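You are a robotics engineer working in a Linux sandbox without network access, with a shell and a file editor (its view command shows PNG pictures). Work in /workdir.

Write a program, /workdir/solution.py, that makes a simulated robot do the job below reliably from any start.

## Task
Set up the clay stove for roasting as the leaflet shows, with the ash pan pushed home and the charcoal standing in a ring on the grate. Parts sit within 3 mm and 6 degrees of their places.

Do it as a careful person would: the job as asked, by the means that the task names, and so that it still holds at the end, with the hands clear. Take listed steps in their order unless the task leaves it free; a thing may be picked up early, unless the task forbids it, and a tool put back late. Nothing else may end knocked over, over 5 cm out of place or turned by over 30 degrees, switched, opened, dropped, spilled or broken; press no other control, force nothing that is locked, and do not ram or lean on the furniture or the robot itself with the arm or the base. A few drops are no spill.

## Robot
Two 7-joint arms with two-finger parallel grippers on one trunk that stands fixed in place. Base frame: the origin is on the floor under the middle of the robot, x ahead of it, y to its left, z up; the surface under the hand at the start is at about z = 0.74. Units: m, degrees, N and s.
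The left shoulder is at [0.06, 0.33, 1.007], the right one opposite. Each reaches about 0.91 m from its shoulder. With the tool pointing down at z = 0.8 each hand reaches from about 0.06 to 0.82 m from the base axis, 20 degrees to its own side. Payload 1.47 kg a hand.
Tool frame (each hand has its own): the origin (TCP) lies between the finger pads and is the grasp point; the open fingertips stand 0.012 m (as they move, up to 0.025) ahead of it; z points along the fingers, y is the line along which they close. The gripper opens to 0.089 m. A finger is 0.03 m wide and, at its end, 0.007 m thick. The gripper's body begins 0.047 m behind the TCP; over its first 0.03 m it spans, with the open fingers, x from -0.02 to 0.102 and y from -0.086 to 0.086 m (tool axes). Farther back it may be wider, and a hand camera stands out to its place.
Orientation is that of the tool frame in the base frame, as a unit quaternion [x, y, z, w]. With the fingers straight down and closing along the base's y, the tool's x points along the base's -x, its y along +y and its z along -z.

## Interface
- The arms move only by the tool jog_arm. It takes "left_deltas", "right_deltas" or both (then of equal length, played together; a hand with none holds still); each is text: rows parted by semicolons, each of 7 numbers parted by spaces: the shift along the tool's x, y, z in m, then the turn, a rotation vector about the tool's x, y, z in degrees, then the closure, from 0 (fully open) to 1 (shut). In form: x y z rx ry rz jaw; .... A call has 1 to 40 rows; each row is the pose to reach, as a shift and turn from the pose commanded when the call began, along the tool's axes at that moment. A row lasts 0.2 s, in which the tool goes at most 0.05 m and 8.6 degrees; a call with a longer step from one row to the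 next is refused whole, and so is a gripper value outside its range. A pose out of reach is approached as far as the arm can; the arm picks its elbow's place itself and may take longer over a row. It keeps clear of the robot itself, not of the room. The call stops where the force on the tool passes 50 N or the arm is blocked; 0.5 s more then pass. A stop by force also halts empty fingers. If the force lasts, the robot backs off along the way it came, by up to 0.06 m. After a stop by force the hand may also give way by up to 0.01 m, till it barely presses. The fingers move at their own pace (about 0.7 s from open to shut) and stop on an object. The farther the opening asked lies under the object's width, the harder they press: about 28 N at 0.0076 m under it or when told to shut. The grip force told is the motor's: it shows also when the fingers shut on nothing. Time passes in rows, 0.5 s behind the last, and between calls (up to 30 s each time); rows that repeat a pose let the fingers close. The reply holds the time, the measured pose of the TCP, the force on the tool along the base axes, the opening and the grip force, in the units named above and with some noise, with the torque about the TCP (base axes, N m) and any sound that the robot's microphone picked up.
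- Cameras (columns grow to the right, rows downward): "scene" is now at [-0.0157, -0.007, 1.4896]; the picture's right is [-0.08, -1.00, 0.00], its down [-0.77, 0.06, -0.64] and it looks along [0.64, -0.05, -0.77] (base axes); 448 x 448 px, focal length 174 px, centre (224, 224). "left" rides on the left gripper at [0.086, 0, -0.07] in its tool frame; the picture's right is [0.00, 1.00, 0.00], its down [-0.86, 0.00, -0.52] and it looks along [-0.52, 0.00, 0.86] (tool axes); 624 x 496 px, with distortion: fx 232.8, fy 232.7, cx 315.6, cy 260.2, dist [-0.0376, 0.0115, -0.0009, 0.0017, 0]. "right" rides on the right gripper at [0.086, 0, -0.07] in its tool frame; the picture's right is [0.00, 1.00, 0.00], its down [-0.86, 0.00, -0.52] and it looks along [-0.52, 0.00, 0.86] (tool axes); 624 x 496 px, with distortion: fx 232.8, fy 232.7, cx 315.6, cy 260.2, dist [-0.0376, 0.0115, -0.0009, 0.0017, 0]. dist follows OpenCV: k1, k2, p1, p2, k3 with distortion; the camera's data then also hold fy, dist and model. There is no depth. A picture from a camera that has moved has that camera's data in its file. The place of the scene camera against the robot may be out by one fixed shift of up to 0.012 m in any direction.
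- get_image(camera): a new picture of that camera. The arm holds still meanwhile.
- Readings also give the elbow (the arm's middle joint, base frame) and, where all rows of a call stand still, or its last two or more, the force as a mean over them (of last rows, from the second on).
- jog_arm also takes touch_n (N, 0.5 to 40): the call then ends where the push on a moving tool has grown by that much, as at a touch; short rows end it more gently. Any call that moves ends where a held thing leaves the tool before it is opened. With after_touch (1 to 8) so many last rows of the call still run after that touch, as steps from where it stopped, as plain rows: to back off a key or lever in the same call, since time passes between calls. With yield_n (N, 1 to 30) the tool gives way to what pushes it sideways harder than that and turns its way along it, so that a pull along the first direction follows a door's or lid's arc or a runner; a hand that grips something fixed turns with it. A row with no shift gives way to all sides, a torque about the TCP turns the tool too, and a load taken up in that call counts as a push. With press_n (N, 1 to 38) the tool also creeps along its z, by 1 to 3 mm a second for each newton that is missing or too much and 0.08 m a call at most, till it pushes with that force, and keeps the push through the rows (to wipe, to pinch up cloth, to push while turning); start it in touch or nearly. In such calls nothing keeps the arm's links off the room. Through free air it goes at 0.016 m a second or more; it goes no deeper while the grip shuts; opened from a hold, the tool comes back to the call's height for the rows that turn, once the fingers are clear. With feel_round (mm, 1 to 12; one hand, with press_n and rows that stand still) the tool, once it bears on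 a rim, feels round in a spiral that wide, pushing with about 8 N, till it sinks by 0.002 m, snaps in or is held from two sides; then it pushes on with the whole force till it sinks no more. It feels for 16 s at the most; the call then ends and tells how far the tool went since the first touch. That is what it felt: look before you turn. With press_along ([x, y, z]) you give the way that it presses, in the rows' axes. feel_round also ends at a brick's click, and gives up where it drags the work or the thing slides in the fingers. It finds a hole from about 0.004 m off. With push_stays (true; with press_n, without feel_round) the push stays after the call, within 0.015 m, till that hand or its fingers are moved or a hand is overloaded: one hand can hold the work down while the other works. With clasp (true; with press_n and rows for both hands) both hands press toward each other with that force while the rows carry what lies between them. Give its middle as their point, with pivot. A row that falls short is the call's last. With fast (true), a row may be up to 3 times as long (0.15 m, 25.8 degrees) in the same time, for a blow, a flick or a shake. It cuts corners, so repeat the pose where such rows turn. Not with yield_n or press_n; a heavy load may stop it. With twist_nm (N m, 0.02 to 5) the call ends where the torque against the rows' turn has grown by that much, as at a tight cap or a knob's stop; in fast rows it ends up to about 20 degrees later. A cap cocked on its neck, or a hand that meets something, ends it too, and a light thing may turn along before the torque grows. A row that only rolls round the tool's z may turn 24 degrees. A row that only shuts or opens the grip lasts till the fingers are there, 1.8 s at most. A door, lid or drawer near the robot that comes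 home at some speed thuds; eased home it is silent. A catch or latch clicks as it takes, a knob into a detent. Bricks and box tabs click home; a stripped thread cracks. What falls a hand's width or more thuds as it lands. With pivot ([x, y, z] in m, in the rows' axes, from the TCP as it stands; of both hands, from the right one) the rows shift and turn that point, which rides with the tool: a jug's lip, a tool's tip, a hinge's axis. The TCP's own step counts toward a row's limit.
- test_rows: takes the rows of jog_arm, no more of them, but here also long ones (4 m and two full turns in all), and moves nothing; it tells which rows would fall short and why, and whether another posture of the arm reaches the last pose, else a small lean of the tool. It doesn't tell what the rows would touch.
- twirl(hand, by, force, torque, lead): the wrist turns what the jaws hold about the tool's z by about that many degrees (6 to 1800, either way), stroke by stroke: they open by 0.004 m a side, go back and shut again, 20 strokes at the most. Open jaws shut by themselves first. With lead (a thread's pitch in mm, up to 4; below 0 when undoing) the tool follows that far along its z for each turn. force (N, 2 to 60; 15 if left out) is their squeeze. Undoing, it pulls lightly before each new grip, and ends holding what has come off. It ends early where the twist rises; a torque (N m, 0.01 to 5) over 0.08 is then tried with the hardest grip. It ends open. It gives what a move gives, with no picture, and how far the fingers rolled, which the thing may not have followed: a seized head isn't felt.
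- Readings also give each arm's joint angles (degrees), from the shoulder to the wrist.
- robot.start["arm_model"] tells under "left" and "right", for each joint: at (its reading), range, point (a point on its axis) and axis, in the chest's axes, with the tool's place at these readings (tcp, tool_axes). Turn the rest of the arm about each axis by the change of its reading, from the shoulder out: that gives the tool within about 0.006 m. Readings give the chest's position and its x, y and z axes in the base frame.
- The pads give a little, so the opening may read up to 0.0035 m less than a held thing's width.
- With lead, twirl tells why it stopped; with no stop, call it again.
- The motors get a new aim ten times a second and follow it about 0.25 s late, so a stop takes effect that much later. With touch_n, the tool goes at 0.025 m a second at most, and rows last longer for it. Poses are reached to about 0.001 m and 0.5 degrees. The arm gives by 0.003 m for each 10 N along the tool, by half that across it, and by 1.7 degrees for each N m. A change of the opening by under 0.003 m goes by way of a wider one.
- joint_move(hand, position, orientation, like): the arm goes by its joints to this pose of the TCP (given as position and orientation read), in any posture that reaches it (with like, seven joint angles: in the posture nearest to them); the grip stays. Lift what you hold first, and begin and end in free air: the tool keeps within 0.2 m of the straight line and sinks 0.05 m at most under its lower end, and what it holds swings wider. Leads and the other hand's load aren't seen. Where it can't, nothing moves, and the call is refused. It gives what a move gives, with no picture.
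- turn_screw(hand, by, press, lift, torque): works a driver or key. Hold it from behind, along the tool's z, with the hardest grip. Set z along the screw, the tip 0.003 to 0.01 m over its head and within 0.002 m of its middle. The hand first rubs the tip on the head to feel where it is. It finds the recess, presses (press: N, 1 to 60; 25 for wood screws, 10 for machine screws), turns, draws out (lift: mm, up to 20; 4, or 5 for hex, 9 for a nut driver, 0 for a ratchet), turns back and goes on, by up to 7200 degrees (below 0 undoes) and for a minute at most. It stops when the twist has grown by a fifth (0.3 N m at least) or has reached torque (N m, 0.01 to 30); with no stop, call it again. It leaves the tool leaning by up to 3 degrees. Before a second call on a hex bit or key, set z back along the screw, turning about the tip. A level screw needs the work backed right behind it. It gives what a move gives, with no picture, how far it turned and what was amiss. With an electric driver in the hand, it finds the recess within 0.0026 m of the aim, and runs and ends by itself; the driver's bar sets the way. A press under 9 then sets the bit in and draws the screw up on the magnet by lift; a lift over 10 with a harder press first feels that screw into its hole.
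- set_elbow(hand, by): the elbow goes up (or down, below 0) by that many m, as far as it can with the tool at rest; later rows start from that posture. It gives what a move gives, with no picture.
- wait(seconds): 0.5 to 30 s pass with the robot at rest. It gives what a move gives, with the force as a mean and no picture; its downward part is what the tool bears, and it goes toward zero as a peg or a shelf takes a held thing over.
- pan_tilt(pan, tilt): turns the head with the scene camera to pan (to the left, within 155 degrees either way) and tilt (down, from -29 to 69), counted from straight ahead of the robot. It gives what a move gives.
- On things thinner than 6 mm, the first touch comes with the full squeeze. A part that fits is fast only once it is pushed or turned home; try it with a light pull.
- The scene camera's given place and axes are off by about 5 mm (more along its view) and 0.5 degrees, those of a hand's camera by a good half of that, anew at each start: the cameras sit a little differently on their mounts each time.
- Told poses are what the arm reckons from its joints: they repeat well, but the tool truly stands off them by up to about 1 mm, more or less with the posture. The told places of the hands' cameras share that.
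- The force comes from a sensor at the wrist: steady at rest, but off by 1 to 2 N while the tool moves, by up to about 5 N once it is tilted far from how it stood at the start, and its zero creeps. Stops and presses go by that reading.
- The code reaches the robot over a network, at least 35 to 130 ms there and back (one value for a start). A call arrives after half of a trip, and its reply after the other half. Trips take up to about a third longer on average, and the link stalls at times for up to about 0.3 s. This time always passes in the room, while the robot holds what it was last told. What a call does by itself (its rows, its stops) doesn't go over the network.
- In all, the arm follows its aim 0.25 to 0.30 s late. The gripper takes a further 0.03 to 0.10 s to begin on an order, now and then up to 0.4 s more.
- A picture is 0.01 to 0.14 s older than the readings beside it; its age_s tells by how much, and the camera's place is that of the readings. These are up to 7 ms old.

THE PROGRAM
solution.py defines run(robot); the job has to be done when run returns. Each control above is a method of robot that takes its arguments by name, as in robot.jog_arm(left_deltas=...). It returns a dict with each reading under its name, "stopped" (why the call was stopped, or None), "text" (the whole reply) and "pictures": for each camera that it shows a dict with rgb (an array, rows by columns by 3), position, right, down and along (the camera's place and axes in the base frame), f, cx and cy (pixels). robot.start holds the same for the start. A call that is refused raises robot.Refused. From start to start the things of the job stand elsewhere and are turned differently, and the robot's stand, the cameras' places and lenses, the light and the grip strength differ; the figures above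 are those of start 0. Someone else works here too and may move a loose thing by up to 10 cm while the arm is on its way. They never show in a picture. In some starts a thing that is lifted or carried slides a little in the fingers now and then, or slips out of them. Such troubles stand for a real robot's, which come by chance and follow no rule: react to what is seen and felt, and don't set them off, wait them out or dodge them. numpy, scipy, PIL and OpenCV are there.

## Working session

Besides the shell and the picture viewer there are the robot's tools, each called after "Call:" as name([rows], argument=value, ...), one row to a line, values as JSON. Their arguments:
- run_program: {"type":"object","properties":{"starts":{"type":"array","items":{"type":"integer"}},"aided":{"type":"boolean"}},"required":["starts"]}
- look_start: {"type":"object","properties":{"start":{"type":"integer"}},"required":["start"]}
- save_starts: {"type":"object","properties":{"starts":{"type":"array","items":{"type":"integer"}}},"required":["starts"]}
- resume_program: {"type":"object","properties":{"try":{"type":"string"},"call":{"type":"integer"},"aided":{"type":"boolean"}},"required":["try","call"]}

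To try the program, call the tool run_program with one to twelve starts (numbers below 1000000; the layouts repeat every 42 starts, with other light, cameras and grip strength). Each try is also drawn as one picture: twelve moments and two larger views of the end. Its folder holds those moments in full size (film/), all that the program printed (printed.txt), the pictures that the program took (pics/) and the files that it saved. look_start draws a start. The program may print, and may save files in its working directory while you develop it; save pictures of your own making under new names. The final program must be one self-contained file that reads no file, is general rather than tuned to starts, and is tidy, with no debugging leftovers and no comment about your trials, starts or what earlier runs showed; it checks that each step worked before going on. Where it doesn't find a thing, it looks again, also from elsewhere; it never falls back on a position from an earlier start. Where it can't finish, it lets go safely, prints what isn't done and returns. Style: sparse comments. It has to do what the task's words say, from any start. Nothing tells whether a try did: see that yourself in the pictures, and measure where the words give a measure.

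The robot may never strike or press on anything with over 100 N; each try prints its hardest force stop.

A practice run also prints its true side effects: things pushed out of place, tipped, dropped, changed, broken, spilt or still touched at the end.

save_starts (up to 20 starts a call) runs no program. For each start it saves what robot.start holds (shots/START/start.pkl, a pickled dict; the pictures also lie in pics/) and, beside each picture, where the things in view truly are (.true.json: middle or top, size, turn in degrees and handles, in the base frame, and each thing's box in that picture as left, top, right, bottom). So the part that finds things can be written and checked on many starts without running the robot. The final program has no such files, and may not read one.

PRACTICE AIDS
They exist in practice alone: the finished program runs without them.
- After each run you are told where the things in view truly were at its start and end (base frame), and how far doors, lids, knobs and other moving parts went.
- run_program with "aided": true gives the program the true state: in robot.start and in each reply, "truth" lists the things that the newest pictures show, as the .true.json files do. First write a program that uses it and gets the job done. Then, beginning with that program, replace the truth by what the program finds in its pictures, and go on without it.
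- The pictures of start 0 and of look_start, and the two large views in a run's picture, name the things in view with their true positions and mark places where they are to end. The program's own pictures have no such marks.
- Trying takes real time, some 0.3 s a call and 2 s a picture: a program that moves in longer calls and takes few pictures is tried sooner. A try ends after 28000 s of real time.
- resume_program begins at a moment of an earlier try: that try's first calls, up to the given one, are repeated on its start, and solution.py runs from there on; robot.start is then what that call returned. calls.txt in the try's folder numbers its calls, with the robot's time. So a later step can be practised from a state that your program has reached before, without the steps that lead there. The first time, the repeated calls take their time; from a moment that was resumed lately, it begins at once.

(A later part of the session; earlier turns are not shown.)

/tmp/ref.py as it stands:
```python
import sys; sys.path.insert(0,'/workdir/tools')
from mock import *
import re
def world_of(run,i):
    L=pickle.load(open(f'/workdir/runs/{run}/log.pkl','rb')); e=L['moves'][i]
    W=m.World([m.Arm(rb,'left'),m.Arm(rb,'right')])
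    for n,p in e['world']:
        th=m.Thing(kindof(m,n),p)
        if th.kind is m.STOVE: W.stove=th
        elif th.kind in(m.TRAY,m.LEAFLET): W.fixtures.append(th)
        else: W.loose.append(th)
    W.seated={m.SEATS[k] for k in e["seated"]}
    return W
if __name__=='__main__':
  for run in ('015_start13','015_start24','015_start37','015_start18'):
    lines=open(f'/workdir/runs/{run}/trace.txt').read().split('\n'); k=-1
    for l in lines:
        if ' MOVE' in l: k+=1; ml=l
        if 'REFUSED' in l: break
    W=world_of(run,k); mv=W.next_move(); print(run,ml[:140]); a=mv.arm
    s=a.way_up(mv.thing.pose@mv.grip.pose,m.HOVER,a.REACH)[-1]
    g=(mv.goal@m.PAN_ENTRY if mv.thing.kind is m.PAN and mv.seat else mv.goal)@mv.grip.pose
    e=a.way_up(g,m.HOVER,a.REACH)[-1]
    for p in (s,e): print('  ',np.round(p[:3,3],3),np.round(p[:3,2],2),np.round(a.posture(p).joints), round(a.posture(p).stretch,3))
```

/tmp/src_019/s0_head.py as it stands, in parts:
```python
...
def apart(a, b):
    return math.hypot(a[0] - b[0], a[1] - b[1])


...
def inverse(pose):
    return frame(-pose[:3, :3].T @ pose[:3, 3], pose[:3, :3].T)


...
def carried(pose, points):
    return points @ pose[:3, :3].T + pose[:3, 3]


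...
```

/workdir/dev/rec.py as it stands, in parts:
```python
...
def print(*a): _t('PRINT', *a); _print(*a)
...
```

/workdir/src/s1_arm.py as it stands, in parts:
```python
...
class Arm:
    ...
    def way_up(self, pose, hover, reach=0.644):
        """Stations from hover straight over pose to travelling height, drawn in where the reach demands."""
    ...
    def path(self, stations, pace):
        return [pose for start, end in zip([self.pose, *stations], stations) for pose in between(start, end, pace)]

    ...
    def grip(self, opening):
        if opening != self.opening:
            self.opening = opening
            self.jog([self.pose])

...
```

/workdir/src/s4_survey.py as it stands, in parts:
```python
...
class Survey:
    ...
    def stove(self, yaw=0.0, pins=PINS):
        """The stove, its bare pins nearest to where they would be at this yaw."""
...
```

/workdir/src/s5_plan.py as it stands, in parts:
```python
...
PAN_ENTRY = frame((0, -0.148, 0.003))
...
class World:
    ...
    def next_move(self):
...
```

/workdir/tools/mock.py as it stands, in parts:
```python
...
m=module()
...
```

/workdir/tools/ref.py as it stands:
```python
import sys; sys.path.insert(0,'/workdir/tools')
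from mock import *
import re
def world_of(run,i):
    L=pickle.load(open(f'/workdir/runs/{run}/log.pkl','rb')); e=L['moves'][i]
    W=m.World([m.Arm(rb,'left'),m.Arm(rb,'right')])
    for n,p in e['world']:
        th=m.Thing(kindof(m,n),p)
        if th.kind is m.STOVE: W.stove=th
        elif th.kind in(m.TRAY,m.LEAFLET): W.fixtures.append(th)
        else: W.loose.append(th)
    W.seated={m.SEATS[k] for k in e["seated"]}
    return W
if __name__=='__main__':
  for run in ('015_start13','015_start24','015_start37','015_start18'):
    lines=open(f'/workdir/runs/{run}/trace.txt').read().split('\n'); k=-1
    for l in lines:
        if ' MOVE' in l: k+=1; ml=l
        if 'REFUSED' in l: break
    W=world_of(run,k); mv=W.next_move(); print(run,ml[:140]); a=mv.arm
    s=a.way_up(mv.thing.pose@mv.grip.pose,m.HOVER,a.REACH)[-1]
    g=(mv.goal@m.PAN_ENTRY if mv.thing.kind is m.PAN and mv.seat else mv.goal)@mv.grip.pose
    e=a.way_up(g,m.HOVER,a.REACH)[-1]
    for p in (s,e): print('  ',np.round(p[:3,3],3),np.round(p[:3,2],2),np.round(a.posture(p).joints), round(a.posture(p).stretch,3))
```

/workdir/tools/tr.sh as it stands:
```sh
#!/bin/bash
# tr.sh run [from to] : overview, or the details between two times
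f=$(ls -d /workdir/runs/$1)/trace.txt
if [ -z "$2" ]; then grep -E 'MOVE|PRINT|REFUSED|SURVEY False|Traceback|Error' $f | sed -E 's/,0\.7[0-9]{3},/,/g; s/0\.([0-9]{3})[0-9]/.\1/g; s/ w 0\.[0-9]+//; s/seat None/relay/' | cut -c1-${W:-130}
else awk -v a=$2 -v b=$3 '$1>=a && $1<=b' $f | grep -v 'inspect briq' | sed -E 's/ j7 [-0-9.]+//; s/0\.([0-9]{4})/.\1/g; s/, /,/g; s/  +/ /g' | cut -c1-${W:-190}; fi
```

View /workdir/v/d17.png

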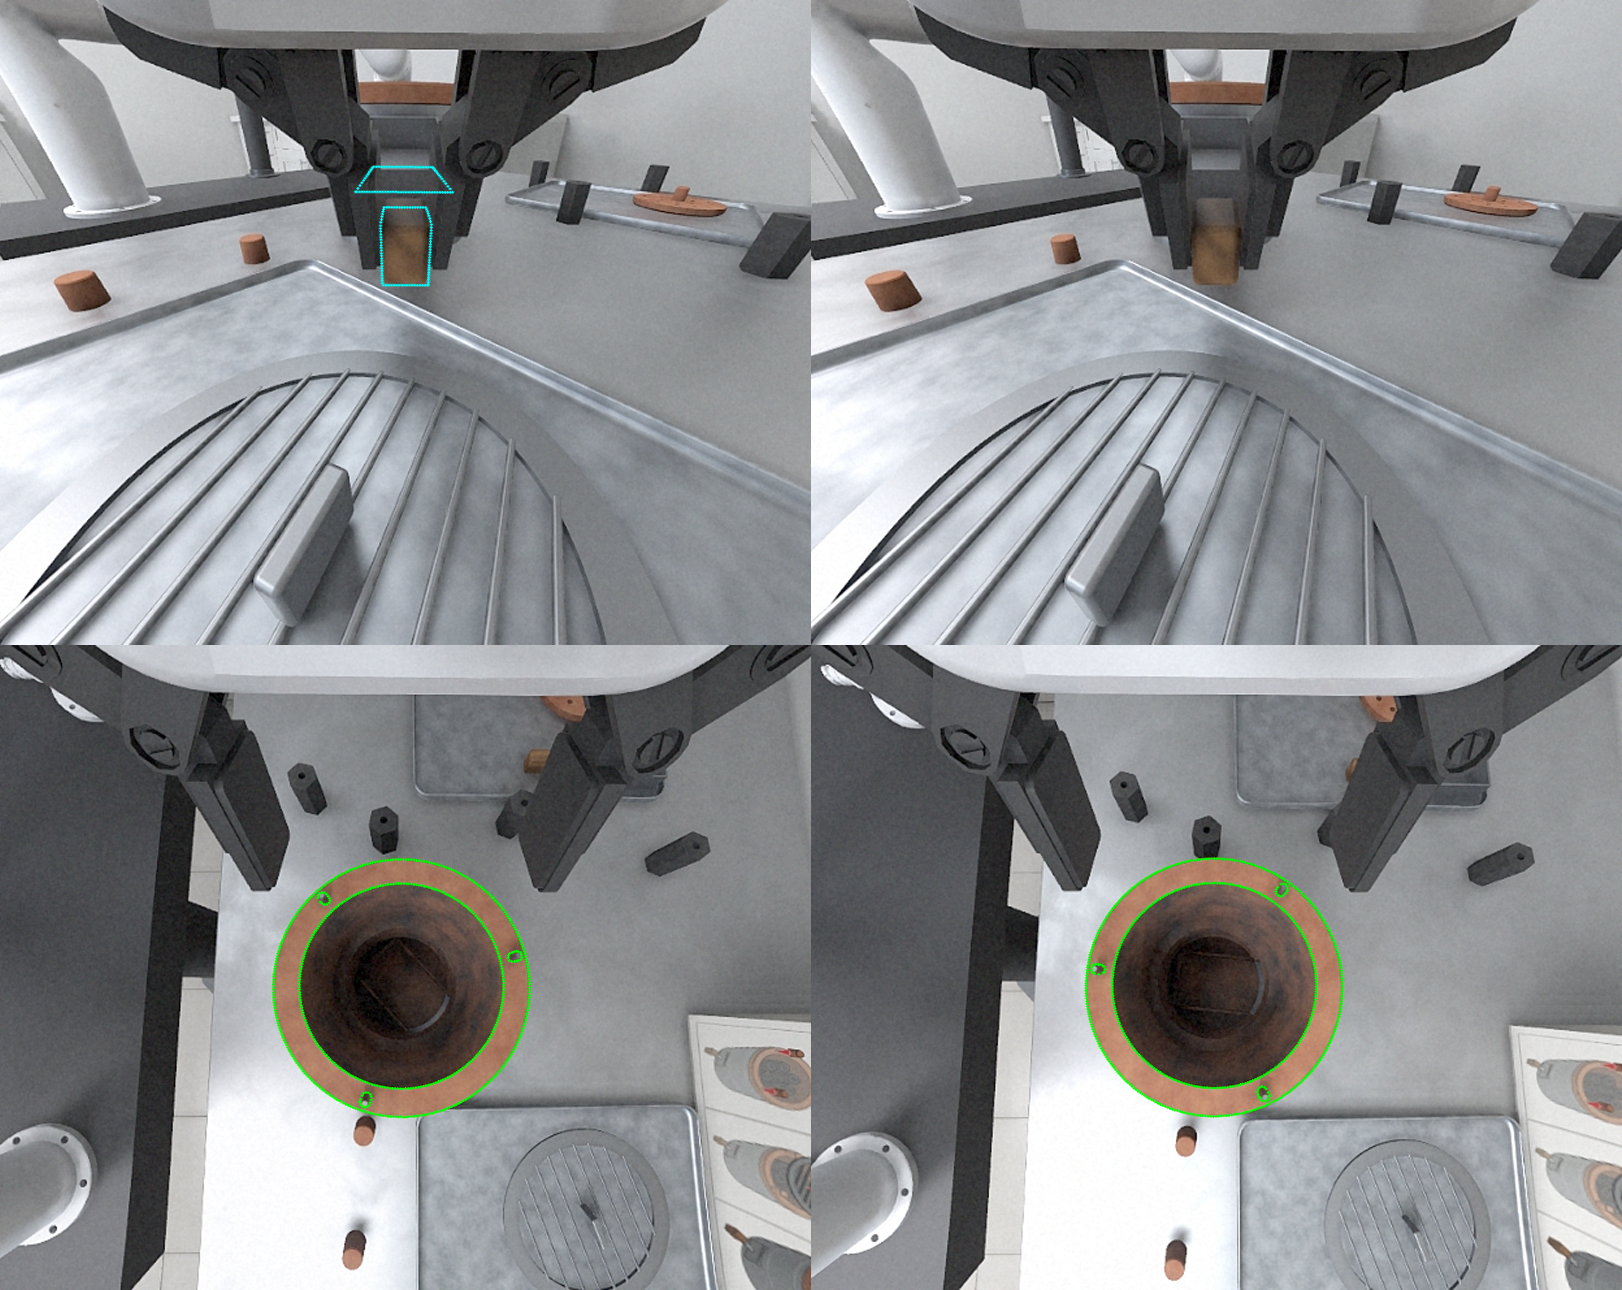

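```bash
cd /workdir; cat > /tmp/d17.py <<'E'
import sys; sys.path.insert(0,'/workdir/tools')
from ref import *
W=world_of('021_start17',1); mv=W.next_move(); a=mv.arm
for s in a.way_up(mv.goal@m.PAN_ENTRY@mv.grip.pose,m.HOVER,a.REACH):
    n=m.carried(s@m.inverse(mv.grip.pose),np.array([0,.089,0])); print(round(n[2],3),round(m.apart(n,W.stove.place),3))
E
python /tmp/d17.py; for s in 7 23 22 60 20; do echo == $s; W=120 bash tools/tr.sh 021_start$s | grep -B1 -A1 PRINT | grep -v '^--'; done
```

```text
0.807 0.108
0.853 0.101
0.899 0.097
0.945 0.089
0.991 0.084
== 7
 225.6 MOVE briquette  left (.397,.088,36.2) -> (.572,.047,.828,136.5) seat 3 pitch 15 cost 1.2 0.2s
 240.8 PRINT Looking again, as a thing slipped out of the left hand.
 272.7 MOVE briquette  right (.381,-.172,0.1) -> (.523,-.003,.828,136.4) seat 5 pitch 0 cost 0.7 0.1s
 496.5 MOVE briquette  left (.380,.127,30.0) -> (.593,-.019,.828,16.6) seat 7 pitch 0 cost 1.6 0.1s
 511.8 PRINT Looking again, as a thing slipped out of the left hand.
 542.3 MOVE briquette LYING left (.381,.050,87.6) -> (.380,.127,30.0) relay pitch 55 cost 3.3 0.1s
 569.6 PRINT Looking again, as a thing slipped out of the left hand.
 622.4 MOVE briquette LYING right (.377,.132,99.2) -> (.380,.125,90.0) relay pitch 55 cost 3.7 0.1s
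 780.7 MOVE pot rest  right (.741,-.138,0.9) -> (.646,-.011,.890,-3.5) seat 10 pitch 15 cost 0.4 0.1s
 796.0 PRINT Looking again, as the fingers missed the pot rest.
 828.8 MOVE pot rest  right (.763,-.050,-2.6) -> (.648,-.012,.890,56.5) seat 10 pitch 15 cost 2.1 0.1s
 867.1 MOVE grill  right (.656,-.314,89.8) -> (.562,.008,.914,-163.7) seat 11 pitch 0 cost 0.0 0.0s
 900.5 PRINT The stove is set up.
== 23
  79.5 MOVE ash pan  right (.355,.000,150.0) -> (.568,.101,-93.2) seat 0 pitch 28 cost 2.3 2.2s
 103.6 PRINT Looking again, as the fingers met something over the ash pan.
 128.7 MOVE ash pan  left (.412,.010,150.8) -> (.355,.000,30.0) relay pitch 0 cost 3.4 2.1s
 638.7 MOVE grill  right (.667,-.223,90.0) -> (.617,.100,.914,-93.1) seat 11 pitch 15 cost 1.0 0.0s
 680.1 PRINT The stove is set up.
== 22
 236.4 MOVE briquette  left (.461,.139,30.2) -> (.635,.072,.828,57.2) seat 4 pitch 15 cost 1.5 0.2s
 247.9 PRINT Looking again, as the briquette is not where it was.
 275.8 MOVE briquette  left (.501,.206,33.4) -> (.595,.074,.828,-2.8) seat 3 pitch 15 cost 1.6 0.1s
 584.8 MOVE grill  right (.718,-.223,90.0) -> (.617,.109,.914,-2.6) seat 11 pitch 15 cost 1.1 0.0s
 627.4 PRINT The stove is set up.
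== 60
 112.3 MOVE ash pan  left (.380,.316,180.0) -> (.615,-.117,160.4) seat 0 pitch 28 cost 0.8 1.4s
 130.3 PRINT Looking again, as the ash pan is not where it was.
 150.4 MOVE ash pan  left (.363,.409,-179.2) -> (.615,-.117,160.5) seat 0 pitch 28 cost 1.4 1.6s
 350.2 MOVE briquette  right (.360,.135,49.2) -> (.606,-.204,.828,100.5) seat 4 pitch 0 cost 2.4 0.2s
 369.6 PRINT Looking again, as a thing slipped out of the right hand.
 398.8 MOVE briquette  left (.810,.001,4.1) -> (.630,.066,0.0) relay pitch 30 cost 5.6 0.6s
 731.6 MOVE grill  right (.619,-.389,112.8) -> (.599,-.163,.914,160.0) seat 11 pitch 0 cost 0.0 0.0s
 748.5 PRINT Looking again, as a thing slipped out of the right hand.
 779.9 MOVE grill  right (.624,-.388,115.0) -> (.599,-.163,.914,-20.0) seat 11 pitch 0 cost 0.0 0.0s
 817.5 PRINT The stove is set up.
== 20
 498.4 MOVE briquette  left (.626,.539,-14.6) -> (.587,.061,.828,-38.2) seat 5 pitch 0 cost 1.6 0.2s
 515.5 PRINT Looking again, as a thing slipped out of the left hand.
 544.5 MOVE briquette  left (.309,.344,12.4) -> (.380,.356,0.0) relay pitch 15 cost 2.7 0.3s
 801.4 MOVE grill  right (.668,-.273,90.0) -> (.623,.075,.914,-157.7) seat 11 pitch 15 cost 0.4 0.0s
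 834.5 PRINT The stove is set up.
```

```bash
cd /workdir && wc -l src/*.py && cat src/s5_plan.py
```

```text
  155 src/s0_head.py
  168 src/s1_arm.py
  199 src/s2_view.py
  194 src/s3_things.py
  219 src/s4_survey.py
  477 src/s5_plan.py
  358 src/s6_job.py
 1770 total


# ---------------------------------------------------------------- planning

@dataclass(frozen=True, eq=False)
class Seat:
    """Where a part belongs, in the stove's frame, whose -y points out of the ash door."""
    kind: Kind
    pose: np.ndarray


@dataclass(frozen=True, eq=False)
class Grip:
    """A pose of the tool in a thing's frame, and the thing's width there."""
    pose: np.ndarray
    width: float
    cost: float


@dataclass(frozen=True, eq=False)
class Attitude:
    """A way for a thing to rest, with the grips that shift it like this and those that tip it into a better one."""
    pose: np.ndarray
    shifting: list
    tipping: list = ()
    better: 'Attitude' = None


Hold = namedtuple('Hold', 'cost arm grip')
Move = namedtuple('Move', 'cost arm grip thing goal seat')

SEATS = ([Seat(PAN, upright((0, -0.049, 0.014))), Seat(GRATE, upright((0, 0, 0.075)))] +
         [Seat(BRIQUETTE, upright(0.041 * heading(angle) + 0.088 * UP, angle)) for angle in range(0, 360, 60)] +
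         [Seat(REST, upright((*pin, 0.150))) for pin in PINS] + [Seat(GRILL, upright((0, 0, 0.174)))])
PAN_ENTRY = frame((0, -0.148, 0.003))
PAN_LIFT = frame((0, 0, 0.003))
PITCHES = (0, 15, -15, 30, -30, 42, -42, 52, -52)
SPARE = 0.016
PLAY = 0.007
ROOM = np.array([[0.5, 0, 0.5, 0, 3, 0, TABLE], [0, -0.33, 0, 0.33, 0.06, 0, 2]] + [[0.06, y, 0.06, y, 0.09, 0, 2] for y in (-0.33, 0.33)])


def pinches(centre, low, width, yaws, pitches=PITCHES, ahead=0.0085, cost=0.0):
    """Grips on the upright line through centre, with the lowest corner of the fingers at low."""
    grips = []
    for yaw, pitch in itertools.product(yaws, pitches):
        z = low + ahead * math.cos(math.radians(pitch)) + 0.015 * abs(math.sin(math.radians(pitch)))
        pose = tool_pose((*centre[:2], z), yaw, pitch) @ frame((0, 0, ahead - fingertip(width)))
        grips.append(Grip(pose, width, cost + (pitch / 25) ** 2))
    return grips


PUSHING = pinches(HANDLE.mean(0), 0.005, 0.018, [90], [28, 38], cost=-1.2)
GRIPS = {
    STOVE: [grip for angle in range(0, 360, 30) if angle % 120 != 90
            for grip in pinches(0.088 * heading(angle), 0.130, 0.024, (angle + 90, angle - 90), PITCHES[:5])],
    PAN: (PUSHING + pinches(HANDLE.mean(0), 0.005, 0.018, (90, -90), cost=0.5) + pinches((0, 0.02), 0.005, 0.055, (90, -90)) +
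          pinches((0, 0.0875), 0.008, 0.003, (0, 180), PITCHES[:5], cost=3)),
    GRATE: pinches((0, 0), 0.017, 0.018, range(0, 360, 20)),
    BRIQUETTE: pinches((0, 0), 0.0365, 0.031, range(30, 360, 60)),
    REST: pinches((0, 0), 0.008, 0.024, range(0, 360, 20)),
    GRILL: pinches((0, 0), 0.008, 0.008, (0, 180))}
TIPPING = {BRIQUETTE: pinches((0, 0), 0.028, 0.035, (0, 180), (35, -35, 45, -45, 55, -55), ahead=0.001, cost=-2),
           REST: pinches((0, 0), 0.003, 0.024, (0, 180), (45, -45), ahead=-0.0025, cost=-2)}


def resting(pose, grips):
    """Grips on a thing that rests in this pose, in its own frame."""
    return [replace(grip, pose=inverse(pose) @ grip.pose) for grip in grips]


def across(kind, pose):
    grips = []
    for solid in Thing(kind, pose).solids():
        centre, size = solid.mean(0), np.ptp(solid, axis=0).round(3)
        for width, yaws in ((size[0], (90, -90)), (size[1], () if kind is PAN else (0, 180))):
            grips += pinches(centre, centre[2] - 0.007, width, yaws, cost=10 * width)
    return resting(pose, grips)


def by_the_handle(pose):
    """Slanting grips, with which the pan can also hang nose down."""
    handle = carried(pose, PAN.solids[1])
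    centre, width = handle.mean(0), np.ptp(handle[:, 0]).round(3)
    return resting(pose, [grip for way in (1, -1) for depth in (0.008, 0.004) for grip in pinches(
        centre, centre[2] - depth, width, [90 * way], way * np.array([38, 45, 52]), ahead=0.005, cost=-250 * depth)])


@lru_cache(maxsize=None)
def attitudes(kind):
    standing, side, end = Attitude(np.eye(4), GRIPS[kind]), halfway(kind), end_over_end(kind)
    if kind is PAN:
        nose = Attitude(side, [], by_the_handle(PAN_ON_TABLE[0]), standing)
        return [standing, nose] + [Attitude(pose, across(kind, pose), by_the_handle(pose), nose) for pose in PAN_ON_TABLE[1:]]
    if kind not in TIPPING:
        return [standing]
    lying = Attitude(side, across(kind, side), TIPPING[kind], standing)
    return [standing, lying, Attitude(end, across(kind, end), resting(end, TIPPING[kind]), lying)]


def attitude_of(thing):
    return max(attitudes(thing.kind), key=lambda attitude: attitude.pose[2, :3] @ thing.pose[2, :3])


def aspects(thing):
    """The poses that look the same as a thing's own but are tipped in another direction."""
    turns = [np.eye(4)]
    if thing.kind is BRIQUETTE:
        turns.append(end_over_end(BRIQUETTE))
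    elif thing.kind is REST and tilt_of(thing.pose) > 130:
        turns = [upright((0, 0, 0), turn) for turn in range(0, 360, 30)]
    return [Thing(thing.kind, thing.pose @ turn) for turn in turns]


@lru_cache(maxsize=None)
def hand_points(width):
    points = []
    for index, (front, back) in enumerate(hand_parts(width)):
        pitch = 0.008 if index < 6 else 0.02
        sides = (front[1] - front[0], front[3] - front[0], back[0] - front[0])
        for u, v, w in itertools.product(*(np.linspace(0, 1, 2 + int(np.linalg.norm(side) / pitch)) for side in sides)):
            if {u, v, w} & {0, 1}:
                corners = front + w * (back - front)
                points.append(corners[0] + u * (corners[1] - corners[0]) + v * (corners[3] - corners[0]))
    return np.array(points)


def arm_points(arm, pose, opening):
    """Points on the hand, and on the lower half of the wrist and forearm."""
    posture = arm.posture(pose)
    spine = posture.wrist - np.arange(-0.03, 0.1, 0.04)[:, None] * posture.forearm
    shell = np.vstack([at_height(polygon(0.05, 6), -0.025), -0.055 * UP])
    return np.vstack([carried(pose, hand_points(round(opening, 3))), (spine[:, None] + shell).reshape(-1, 3)])


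def beside(places, bulks):
    """How far each place, given as a complex number, lies beside each bulk."""
    offset = places[:, None] - bulks[:, :2] @ (1, 1j)
    along = (bulks[:, 2:4] - bulks[:, :2]) @ (1, 1j)
    share = np.clip((offset * np.conj(along)).real / (np.abs(along) ** 2 + 1e-12), 0, 1)
    return np.abs(np.abs(offset - share * along) - bulks[:, 5]) - bulks[:, 4]


def gaps(points, bulks):
    """For each bulk, how far the points stay beside it or, counting double, above it."""
    places = points[:, :2] @ (1, 1j)
    middle = places.mean(keepdims=True)
    result = np.maximum(beside(middle, bulks)[0] - np.abs(places - middle).max(), 2 * (points[:, 2].min() - bulks[:, 6]))
    near = result < 0.05
    result[near] = np.maximum(beside(places, bulks[near]), 2 * (points[:, 2:] - bulks[near, 6])).min(0)
    return result


def strain(arm, pose):
    """A cost for poses near the arm's limits, infinite beyond them."""
    posture = arm.posture(pose, 0.642)
    if posture is None or posture.stretch < 0.23 or abs(posture.joints[6]) > 165:
        return math.inf
    return ((max(0, posture.stretch - 0.57) / 0.05) ** 2 + max(0, 0.26 - posture.stretch) / 0.04 +
            max(0, abs(posture.joints[6]) - 120) / 30 + max(0, posture.joints[0] - 40) / 20)


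def hover_over(kind, pose, seat):
    """How high a part is held over its place: clear of the stove, if it goes there or hangs low."""
    if kind is PAN and pose[2, 1] < -0.7:
        return 0.2
    return HOVER if seat is None or kind is PAN else max(0.04, TABLE + 0.178 - pose[2, 3])


def opening_for(grip, thing):
    """Room to spare for taking a thing, except for one that stands in the stove."""
    return grip.width + (PLAY if thing.kind is BRIQUETTE and thing.place[2] > TABLE + 0.07 else SPARE)


class Scene:
    """The obstacles to a hand that moves one thing."""

    def __init__(self, things):
        self.bulks = np.vstack([ROOM] + [thing.bulks() for thing in things])
        self.known = {}

    def visit(self, arm, grip, thing, taking, seat=None):
        """The cost of taking the thing from its pose, or of leaving it there; infinite if that is not possible."""
        pose = thing.pose @ grip.pose
        key = (arm.name, taking, grip.width, (np.round(pose, 4) + 0.0).tobytes())
            self.known[key] = self.reckon(arm, grip, thing, pose, taking, seat)

    def reckon(self, arm, grip, thing, pose, taking, seat):
        cost = strain(arm, pose)
        opening = opening_for(grip, thing) if taking else grip.width + PLAY
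        stations = cost < math.inf and arm.way_up(pose, hover_over(thing.kind, thing.pose, seat))
        if not stations or strain(arm, stations[-1]) == math.inf:
            return math.inf
        gap = gaps(arm_points(arm, pose, opening), self.bulks).min()
        for station in stations:
            if gap > 0.002 and apart(station[:3, 3], pose[:3, 3]) > 0:
                points = arm_points(arm, station, opening)
                if thing.kind is not STOVE:
                    points = np.vstack([points, thing.solids()[0] + station[:3, 3] - pose[:3, 3]])
                gap = min(gap, gaps(points, self.bulks).min() - 0.002)
        return cost + max(0, 0.012 - gap) / 0.006 if gap > 0.002 else math.inf


def channel(arm, grip, stove_pose):
    """The cost of pushing the pan in with this grip, and the points that hand and pan sweep meanwhile."""
    home = stove_pose @ SEATS[0].pose
    pans = [blend(home @ PAN_ENTRY, home @ PAN_LIFT, share) for share in np.linspace(0, 1, 6)]
    cost = max(strain(arm, pan @ grip.pose) for pan in pans)
    if cost == math.inf or not all(arm.way_up(pan @ grip.pose, HOVER) for pan in (pans[0], pans[-1])):
        return math.inf, None
    if np.ptp([arm.posture(pan @ grip.pose).joints[6] for pan in pans]) > 90:
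        return math.inf, None
    points = [np.vstack([arm_points(arm, pan @ grip.pose, grip.width + PLAY), *Thing(PAN, pan).solids()]) for pan in pans]
    return cost, np.vstack(points)


class World:
    """What stands where, and what to move next."""

    def __init__(self, arms):
        self.arms = arms
        self.stove, self.fixtures, self.loose, self.seated = None, [], [], set()
        self.failures, self.wedged = Counter(), []

    def vacant(self):
        return [seat for seat in SEATS if seat not in self.seated]

    def sitting(self, seat):
        return Thing(seat.kind, self.stove.pose @ seat.pose)

    def things(self, *without):
        things = [self.stove, *self.fixtures, *self.loose, *(self.sitting(seat) for seat in SEATS if seat in self.seated)]
        return [thing for thing in things if thing not in without]

    def listed(self, thing):
        return min(self.loose, key=lambda other: apart(other.middle(), thing.middle()))

    def floor(self, place):
        return floor_at(place, [thing for thing in self.fixtures if thing.kind is TRAY])

    def bare_pins(self):
        return [seat.pose[:2, 3] for seat in self.vacant() if seat.kind is REST]

    def in_door(self, thing):
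        return thing.kind is PAN and apart(carried(thing.pose, np.array([0, 0.089, 0])), self.stove.place) < 0.08

    def seat_under(self, thing):
        """The vacant seat that a part has only just missed, if there is one."""
        return next((seat for seat in self.vacant() if seat.kind is thing.kind and not thing.lying and
                     np.linalg.norm(self.sitting(seat).place - thing.place) < 0.012), None)

    def leans(self, thing):
        """Whether a thing lies, or stands partly on something else."""
        if thing.lying or thing.kind not in TIPPING or thing.place[2] > TRAY_RIM:
            return thing.lying
        bulks = np.vstack([other.bulks() for other in self.things(thing, self.stove) if other.kind not in TIPPING])
        bulks = bulks[(bulks[:, 6] > TRAY_FLOOR + 0.002) & (bulks[:, 6] < TRAY_RIM + 0.01)]
        return len(bulks) > 0 and beside(thing.place[None, :2] @ (1, 1j), bulks).min() < thing.kind.bulks[0][6] - 0.003

    def holds(self, thing, grips, ignoring=()):
        scene = Scene(self.things(thing, *ignoring, self.stove if self.in_door(thing) else None))
        holds = [Hold(grip.cost + self.failures[arm, grip] + scene.visit(arm, grip, thing, True), arm, grip)
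                 for arm in self.arms for grip in grips]
        return sorted((hold for hold in holds if hold.cost < math.inf), key=lambda hold: hold.cost)

    def finishes(self, scene, arm, grip, kind):
        """The ways to seat a thing that is held like this, as cost, goal and seat."""
        if kind is PAN:
            cost, points = channel(arm, grip, self.stove.pose) if grip in PUSHING else (math.inf, None)
            others = [thing for thing in self.things(self.stove) if thing.kind is not PAN]
            if cost < math.inf and gaps(points, Scene(others).bulks).min() > 0.003:
                yield cost, self.sitting(SEATS[0]).pose, SEATS[0]
            return
        for seat in self.vacant():
            for turn in np.arange(0, 360, kind.period) if seat.kind is kind else ():
                goal = self.sitting(seat).pose @ upright((0, 0, 0), turn)
                cost = scene.visit(arm, grip, Thing(kind, goal), False, seat)
                if cost < math.inf:
                    yield cost, goal, seat

    def direct(self, thing, limit):
        """The best move of a thing straight to a seat that costs less than limit."""
        scene, best = Scene(self.things(thing)), None
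        for cost, arm, grip in self.holds(thing, GRIPS[thing.kind]) if not self.leans(thing) else ():
            if cost >= limit:
                break
            for extra, goal, seat in self.finishes(scene, arm, grip, thing.kind):
                if cost + extra < limit:
                    limit, best = cost + extra, Move(cost + extra, arm, grip, thing, goal, seat)
        return best

    def adjust(self, thing, seat):
        """The move that shifts a part onto the seat it has missed, with the fingers halfway between both places."""
        pose = self.sitting(seat).pose
        goal = upright(pose[:3, 3], thing.yaw - wrap(thing.yaw - yaw_of(pose), thing.kind.period))
        shift = (inverse(thing.pose) @ goal)[:3, 3] / 2
        for cost, arm, grip in self.holds(Thing(thing.kind, goal), GRIPS[thing.kind], [thing]):
            closing = grip.pose[:3, 1]
            return Move(cost, arm, replace(grip, pose=shifted(grip.pose, shift - (shift @ closing) * closing)), thing, goal, seat)
        return None

    def spots(self, thing, attitude, keep_clear):
        """Free poses among the things on the table with their costs, the roomiest and nearest first."""
        sides = [other.place[1] for other in self.things(thing)]
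        places = np.array(list(itertools.product(np.arange(0.28, 0.71, 0.025), np.arange(min(sides), max(sides), 0.025))))
        bulks = np.vstack([other.bulks() for other in self.things(thing)] + keep_clear)
        bulks = bulks[bulks[:, 6] > TRAY_FLOOR + 0.002]
        bulks[:, 4] += np.clip((bulks[:, 6] - TRAY_RIM) * 0.3, 0, 0.04)
        shape = Thing(thing.kind, attitude.pose).bulks()
        track = np.vstack([np.linspace(row[:2], row[2:4], 5) for row in shape]) @ (1, 1j)
        spots = []
        for yaw in range(0, 360, 30):
            if yaw == 0 or track.any():
                points = places @ (1, 1j) + track[:, None] * np.exp(1j * math.radians(yaw))
                rooms = np.min([beside(row, bulks).min(1) - radius for row, radius in zip(points, np.repeat(shape[:, 4], 5))], 0)
            costs = (np.maximum(0, 0.05 - rooms) / 0.02 + np.maximum(0, 0.37 - places[:, 0]) / 0.06 +
                     np.linalg.norm(places - thing.place[:2], axis=1) / 0.4)
            spots += [(cost, *place, yaw) for cost, place in zip(costs[rooms > 0.012], places[rooms > 0.012])]
        return sorted(spots)

    def relay(self, thing, keep_clear=None):
        """The best move to a free place: one from which a seat can be reached, or one out of keep_clear."""
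        attitude = attitude_of(thing)
        return (attitude.better and self.transfer(thing, aspects(thing), attitude.tipping, attitude.better, keep_clear) or
                self.transfer(thing, [thing], attitude.shifting, attitude, keep_clear))

    def transfer(self, thing, looks, grips, attitude, keep_clear):
        """The best of these grips on any look of a thing, and the best place to leave it in this attitude."""
        kind, scene = thing.kind, Scene(self.things(thing))
        starts = [(look, hold) for look in looks for hold in self.holds(look, grips, [thing])]
        starts = sorted(starts, key=lambda start: start[1].cost)
        starts = [start for arm in self.arms for start in [start for start in starts if start[1].arm is arm][:3]]
        onward = attitude.tipping or [grip for grip in GRIPS[kind] if kind is PAN or grip.cost < 0.5]
        finishers = [Hold(grip.cost, arm, grip) for arm in self.arms for grip in onward]
        if starts and keep_clear is None and not attitude.better:
            finishers = [Hold(cost + self.failures[arm, grip] + min(way[0] for way in ways), arm, grip) for cost, arm, grip in finishers
                         for ways in [list(self.finishes(scene, arm, grip, kind))] if ways]
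        finishers = sorted(finishers, key=lambda hold: hold.cost)
        best, limit = None, math.inf
        least = min((hold.cost for _, hold in starts), default=math.inf) + min((hold.cost for hold in finishers), default=math.inf)
        for place_cost, x, y, yaw in self.spots(thing, attitude, keep_clear or []) if least < math.inf else ():
            if least + place_cost > limit - 1:
                break
            there = Thing(kind, upright((x, y, self.floor((x, y))), yaw) @ attitude.pose)
            cost, start, hold = min(((hold.cost + scene.visit(hold.arm, hold.grip, there, False), start, hold) for start, hold in starts),
                                    key=lambda option: option[0])
            for finish, arm, grip in finishers:
                if place_cost + cost + finish >= limit - 0.3:
                    break
                total = place_cost + cost + finish + scene.visit(arm, grip, there, True)
                if total < limit:
                    limit, best = total, Move(total, hold.arm, hold.grip, start, there.pose, None)
        return best

    def unblock(self, thing):
        """A move that takes a small neighbour out of the way of a grip."""
        small = [other for other in self.loose if other.kind in TIPPING and other is not thing]
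        grips = attitude_of(thing).shifting or attitude_of(thing).tipping
        for _, arm, grip in self.holds(thing, grips, small)[:5]:
            points = arm_points(arm, thing.pose @ grip.pose, opening_for(grip, thing))
            for other in small:
                if gaps(points, other.bulks()).min() < 0.006:
                    if move := self.relay(other, [np.array([[*thing.place[:2], *points.mean(0)[:2], 0.12, 0, TRAY_RIM]])]):
                        return move
        return None

    def elbow_room(self, thing):
        """For some good grips on a thing, where hand and wrist are lower than the stove's top."""
        others = [other for other in self.loose if other.kind in TIPPING] + [self.stove]
        clouds = [arm_points(arm, thing.pose @ grip.pose, opening_for(grip, thing))
                  for _, arm, grip in self.holds(thing, GRIPS[thing.kind], others)[:30]]
        return [points[points[:, 2] < TABLE + 0.17, :2] @ (1, 1j) for points in clouds]

    def stove_choices(self):
        """Poses for the stove, by the trouble of dragging it there and of fetching things to it."""
        stove, choices = self.stove, []
        for place in [stove.place[:2]] + list(itertools.product(np.arange(0.38, 0.68, 0.015), np.arange(-0.3, 0.45, 0.015))):
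            way = apart(place, stove.place)
            for turn in range(-180, 180, 10):
                stays = way == 0 and turn == 0
                serving = [arm for arm in self.arms if apart(arm.shoulder, place) < (0.622 if stays else 0.605)]
                if serving and way < 0.35:
                    relays = sum(all(apart(arm.shoulder, thing.place) > 0.76 for arm in serving) for thing in self.loose)
                    choices.append((0.03 * relays + (0 if stays else 0.06 + way + 0.0007 * abs(turn)), tuple(place), turn, stays))
        return sorted(choices)

    def stove_goal(self, stuck):
        """Where the stove should stand, the things that are in the way of that, and the room to keep clear."""
        stove, best, limit = self.stove, None, math.inf
        others = self.things(stove)
        bulks = [ROOM[1:]] + [thing.bulks() for thing in others]
        owners = np.repeat(np.array([None] + others), [len(rows) for rows in bulks])
        bulks = np.vstack(bulks)
        low = bulks[:, 6] < TRAY_RIM + 0.002
        dragged, rooms = {}, {thing: self.elbow_room(thing) for thing in self.loose}
        for cost, place, turn, stays in self.stove_choices():
            if cost >= limit:
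                break
            if place not in dragged:
                track = np.linspace(stove.place[:2], place, 12)
                distances = beside(track @ (1, 1j), bulks)
                dragged[place] = set(owners[distances.min(0) < np.minimum(distances[0] - 0.002, np.where(low, 0.088, 0.12))])
                needed = 0.105 if place == tuple(stove.place[:2]) else 0.12
                dragged[place] |= {thing for thing, clouds in rooms.items()
                                   if clouds and all(np.abs(cloud - complex(*place)).min() < needed for cloud in clouds)}
            if cost + 0.04 * len(dragged[place]) >= limit or not dragged[place] <= set(self.loose) - stuck:
                continue
            pose = upright((*place, TABLE), stove.yaw + turn)
            for arm, grip in itertools.product(self.arms, PUSHING):
                effort, points = channel(arm, grip, pose)
                if effort > (2.5 if stays else 1.5):
                    continue
                margin = 0.004 if stays else np.where(low, 0.004, 0.018)
                blockers = dragged[place] | {thing for thing in owners[gaps(points, bulks) < margin] if not thing or thing.kind is not PAN}
                total = cost + 0.02 * (effort + grip.cost) + sum(0.04 if thing and thing.kind in TIPPING else 0.1 for thing in blockers)
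                if total < limit and blockers <= set(self.loose) - stuck:
                    limit, best = total, (None if stays else pose, blockers, pose)
        return best

    def drag(self, goal):
        """The best grip for sliding the stove to goal, or at least a part of the way."""
        stove = self.stove
        scene, holds = Scene(self.things(stove)), self.holds(stove, GRIPS[STOVE])
        for share in (1, 0.7, 0.45, 0.25):
            moves = []
            end = blend(stove.pose, goal, share)
            for cost, arm, grip in holds:
                poses = [blend(stove.pose, end, part) @ grip.pose for part in np.linspace(0, 1.1, 12)]
                effort = max(strain(arm, pose) for pose in poses)
                if effort < math.inf and np.abs(np.diff([arm.posture(pose).joints[6] for pose in poses])).max() < 60:
                    gap = min(gaps(arm_points(arm, pose, 0.03), scene.bulks).min() for pose in poses[::2])
                    if gap > 0.01:
                        moves.append(Move(cost + effort + scene.visit(arm, grip, Thing(STOVE, end), True), arm, grip, stove, end, None))
            best = min(moves, key=lambda move: move.cost, default=None)
            if best and best.cost < math.inf:
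                return best
        return None

    def make_room(self):
        """The next move towards a stove that both the hands and the pan can get at, or None if it stands well."""
        stuck = set()
        while choice := self.stove_goal(stuck):
            goal, blockers, pose = choice
            door = carried(pose, np.array([[0, 0, 0], [0, -0.42, 0]]))
            keep_clear = [np.array([[*door[0, :2], *door[1, :2], 0.055, 0, 0.77], [*pose[:2, 3], *self.stove.place[:2], 0.11, 0, 0.89]])]
            for thing in blockers:
                if move := self.relay(thing, keep_clear):
                    return move
            if not blockers:
                return None if goal is None else self.drag(goal)
            stuck |= blockers
        return None

    def next_move(self):
        kind = self.vacant()[0].kind
        things = [thing for thing in self.loose if thing.kind is kind and all(apart(thing.place, place) > 0.015 for place in self.wedged)]
        things.sort(key=lambda thing: apart(thing.place, self.stove.place))
        if any(map(self.in_door, things)):
            return self.direct(things[0], math.inf)
        for thing in things:
            if kind is PAN and thing.lying and (move := self.relay(thing) or self.relay(thing, []) or self.unblock(thing)):
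                return move
        if kind is PAN and (move := self.make_room()):
            return move
        for thing in things:
            if (seat := self.seat_under(thing)) and (move := self.adjust(thing, seat)):
                return move
        for thing in things:
            if move := self.direct(thing, 4):
                return move
        for thing in things:
            relay = self.relay(thing)
            if move := self.direct(thing, relay.cost + 1.5 if relay else math.inf) or relay:
                return move
        return next(filter(None, map(self.unblock, things)), None)
```

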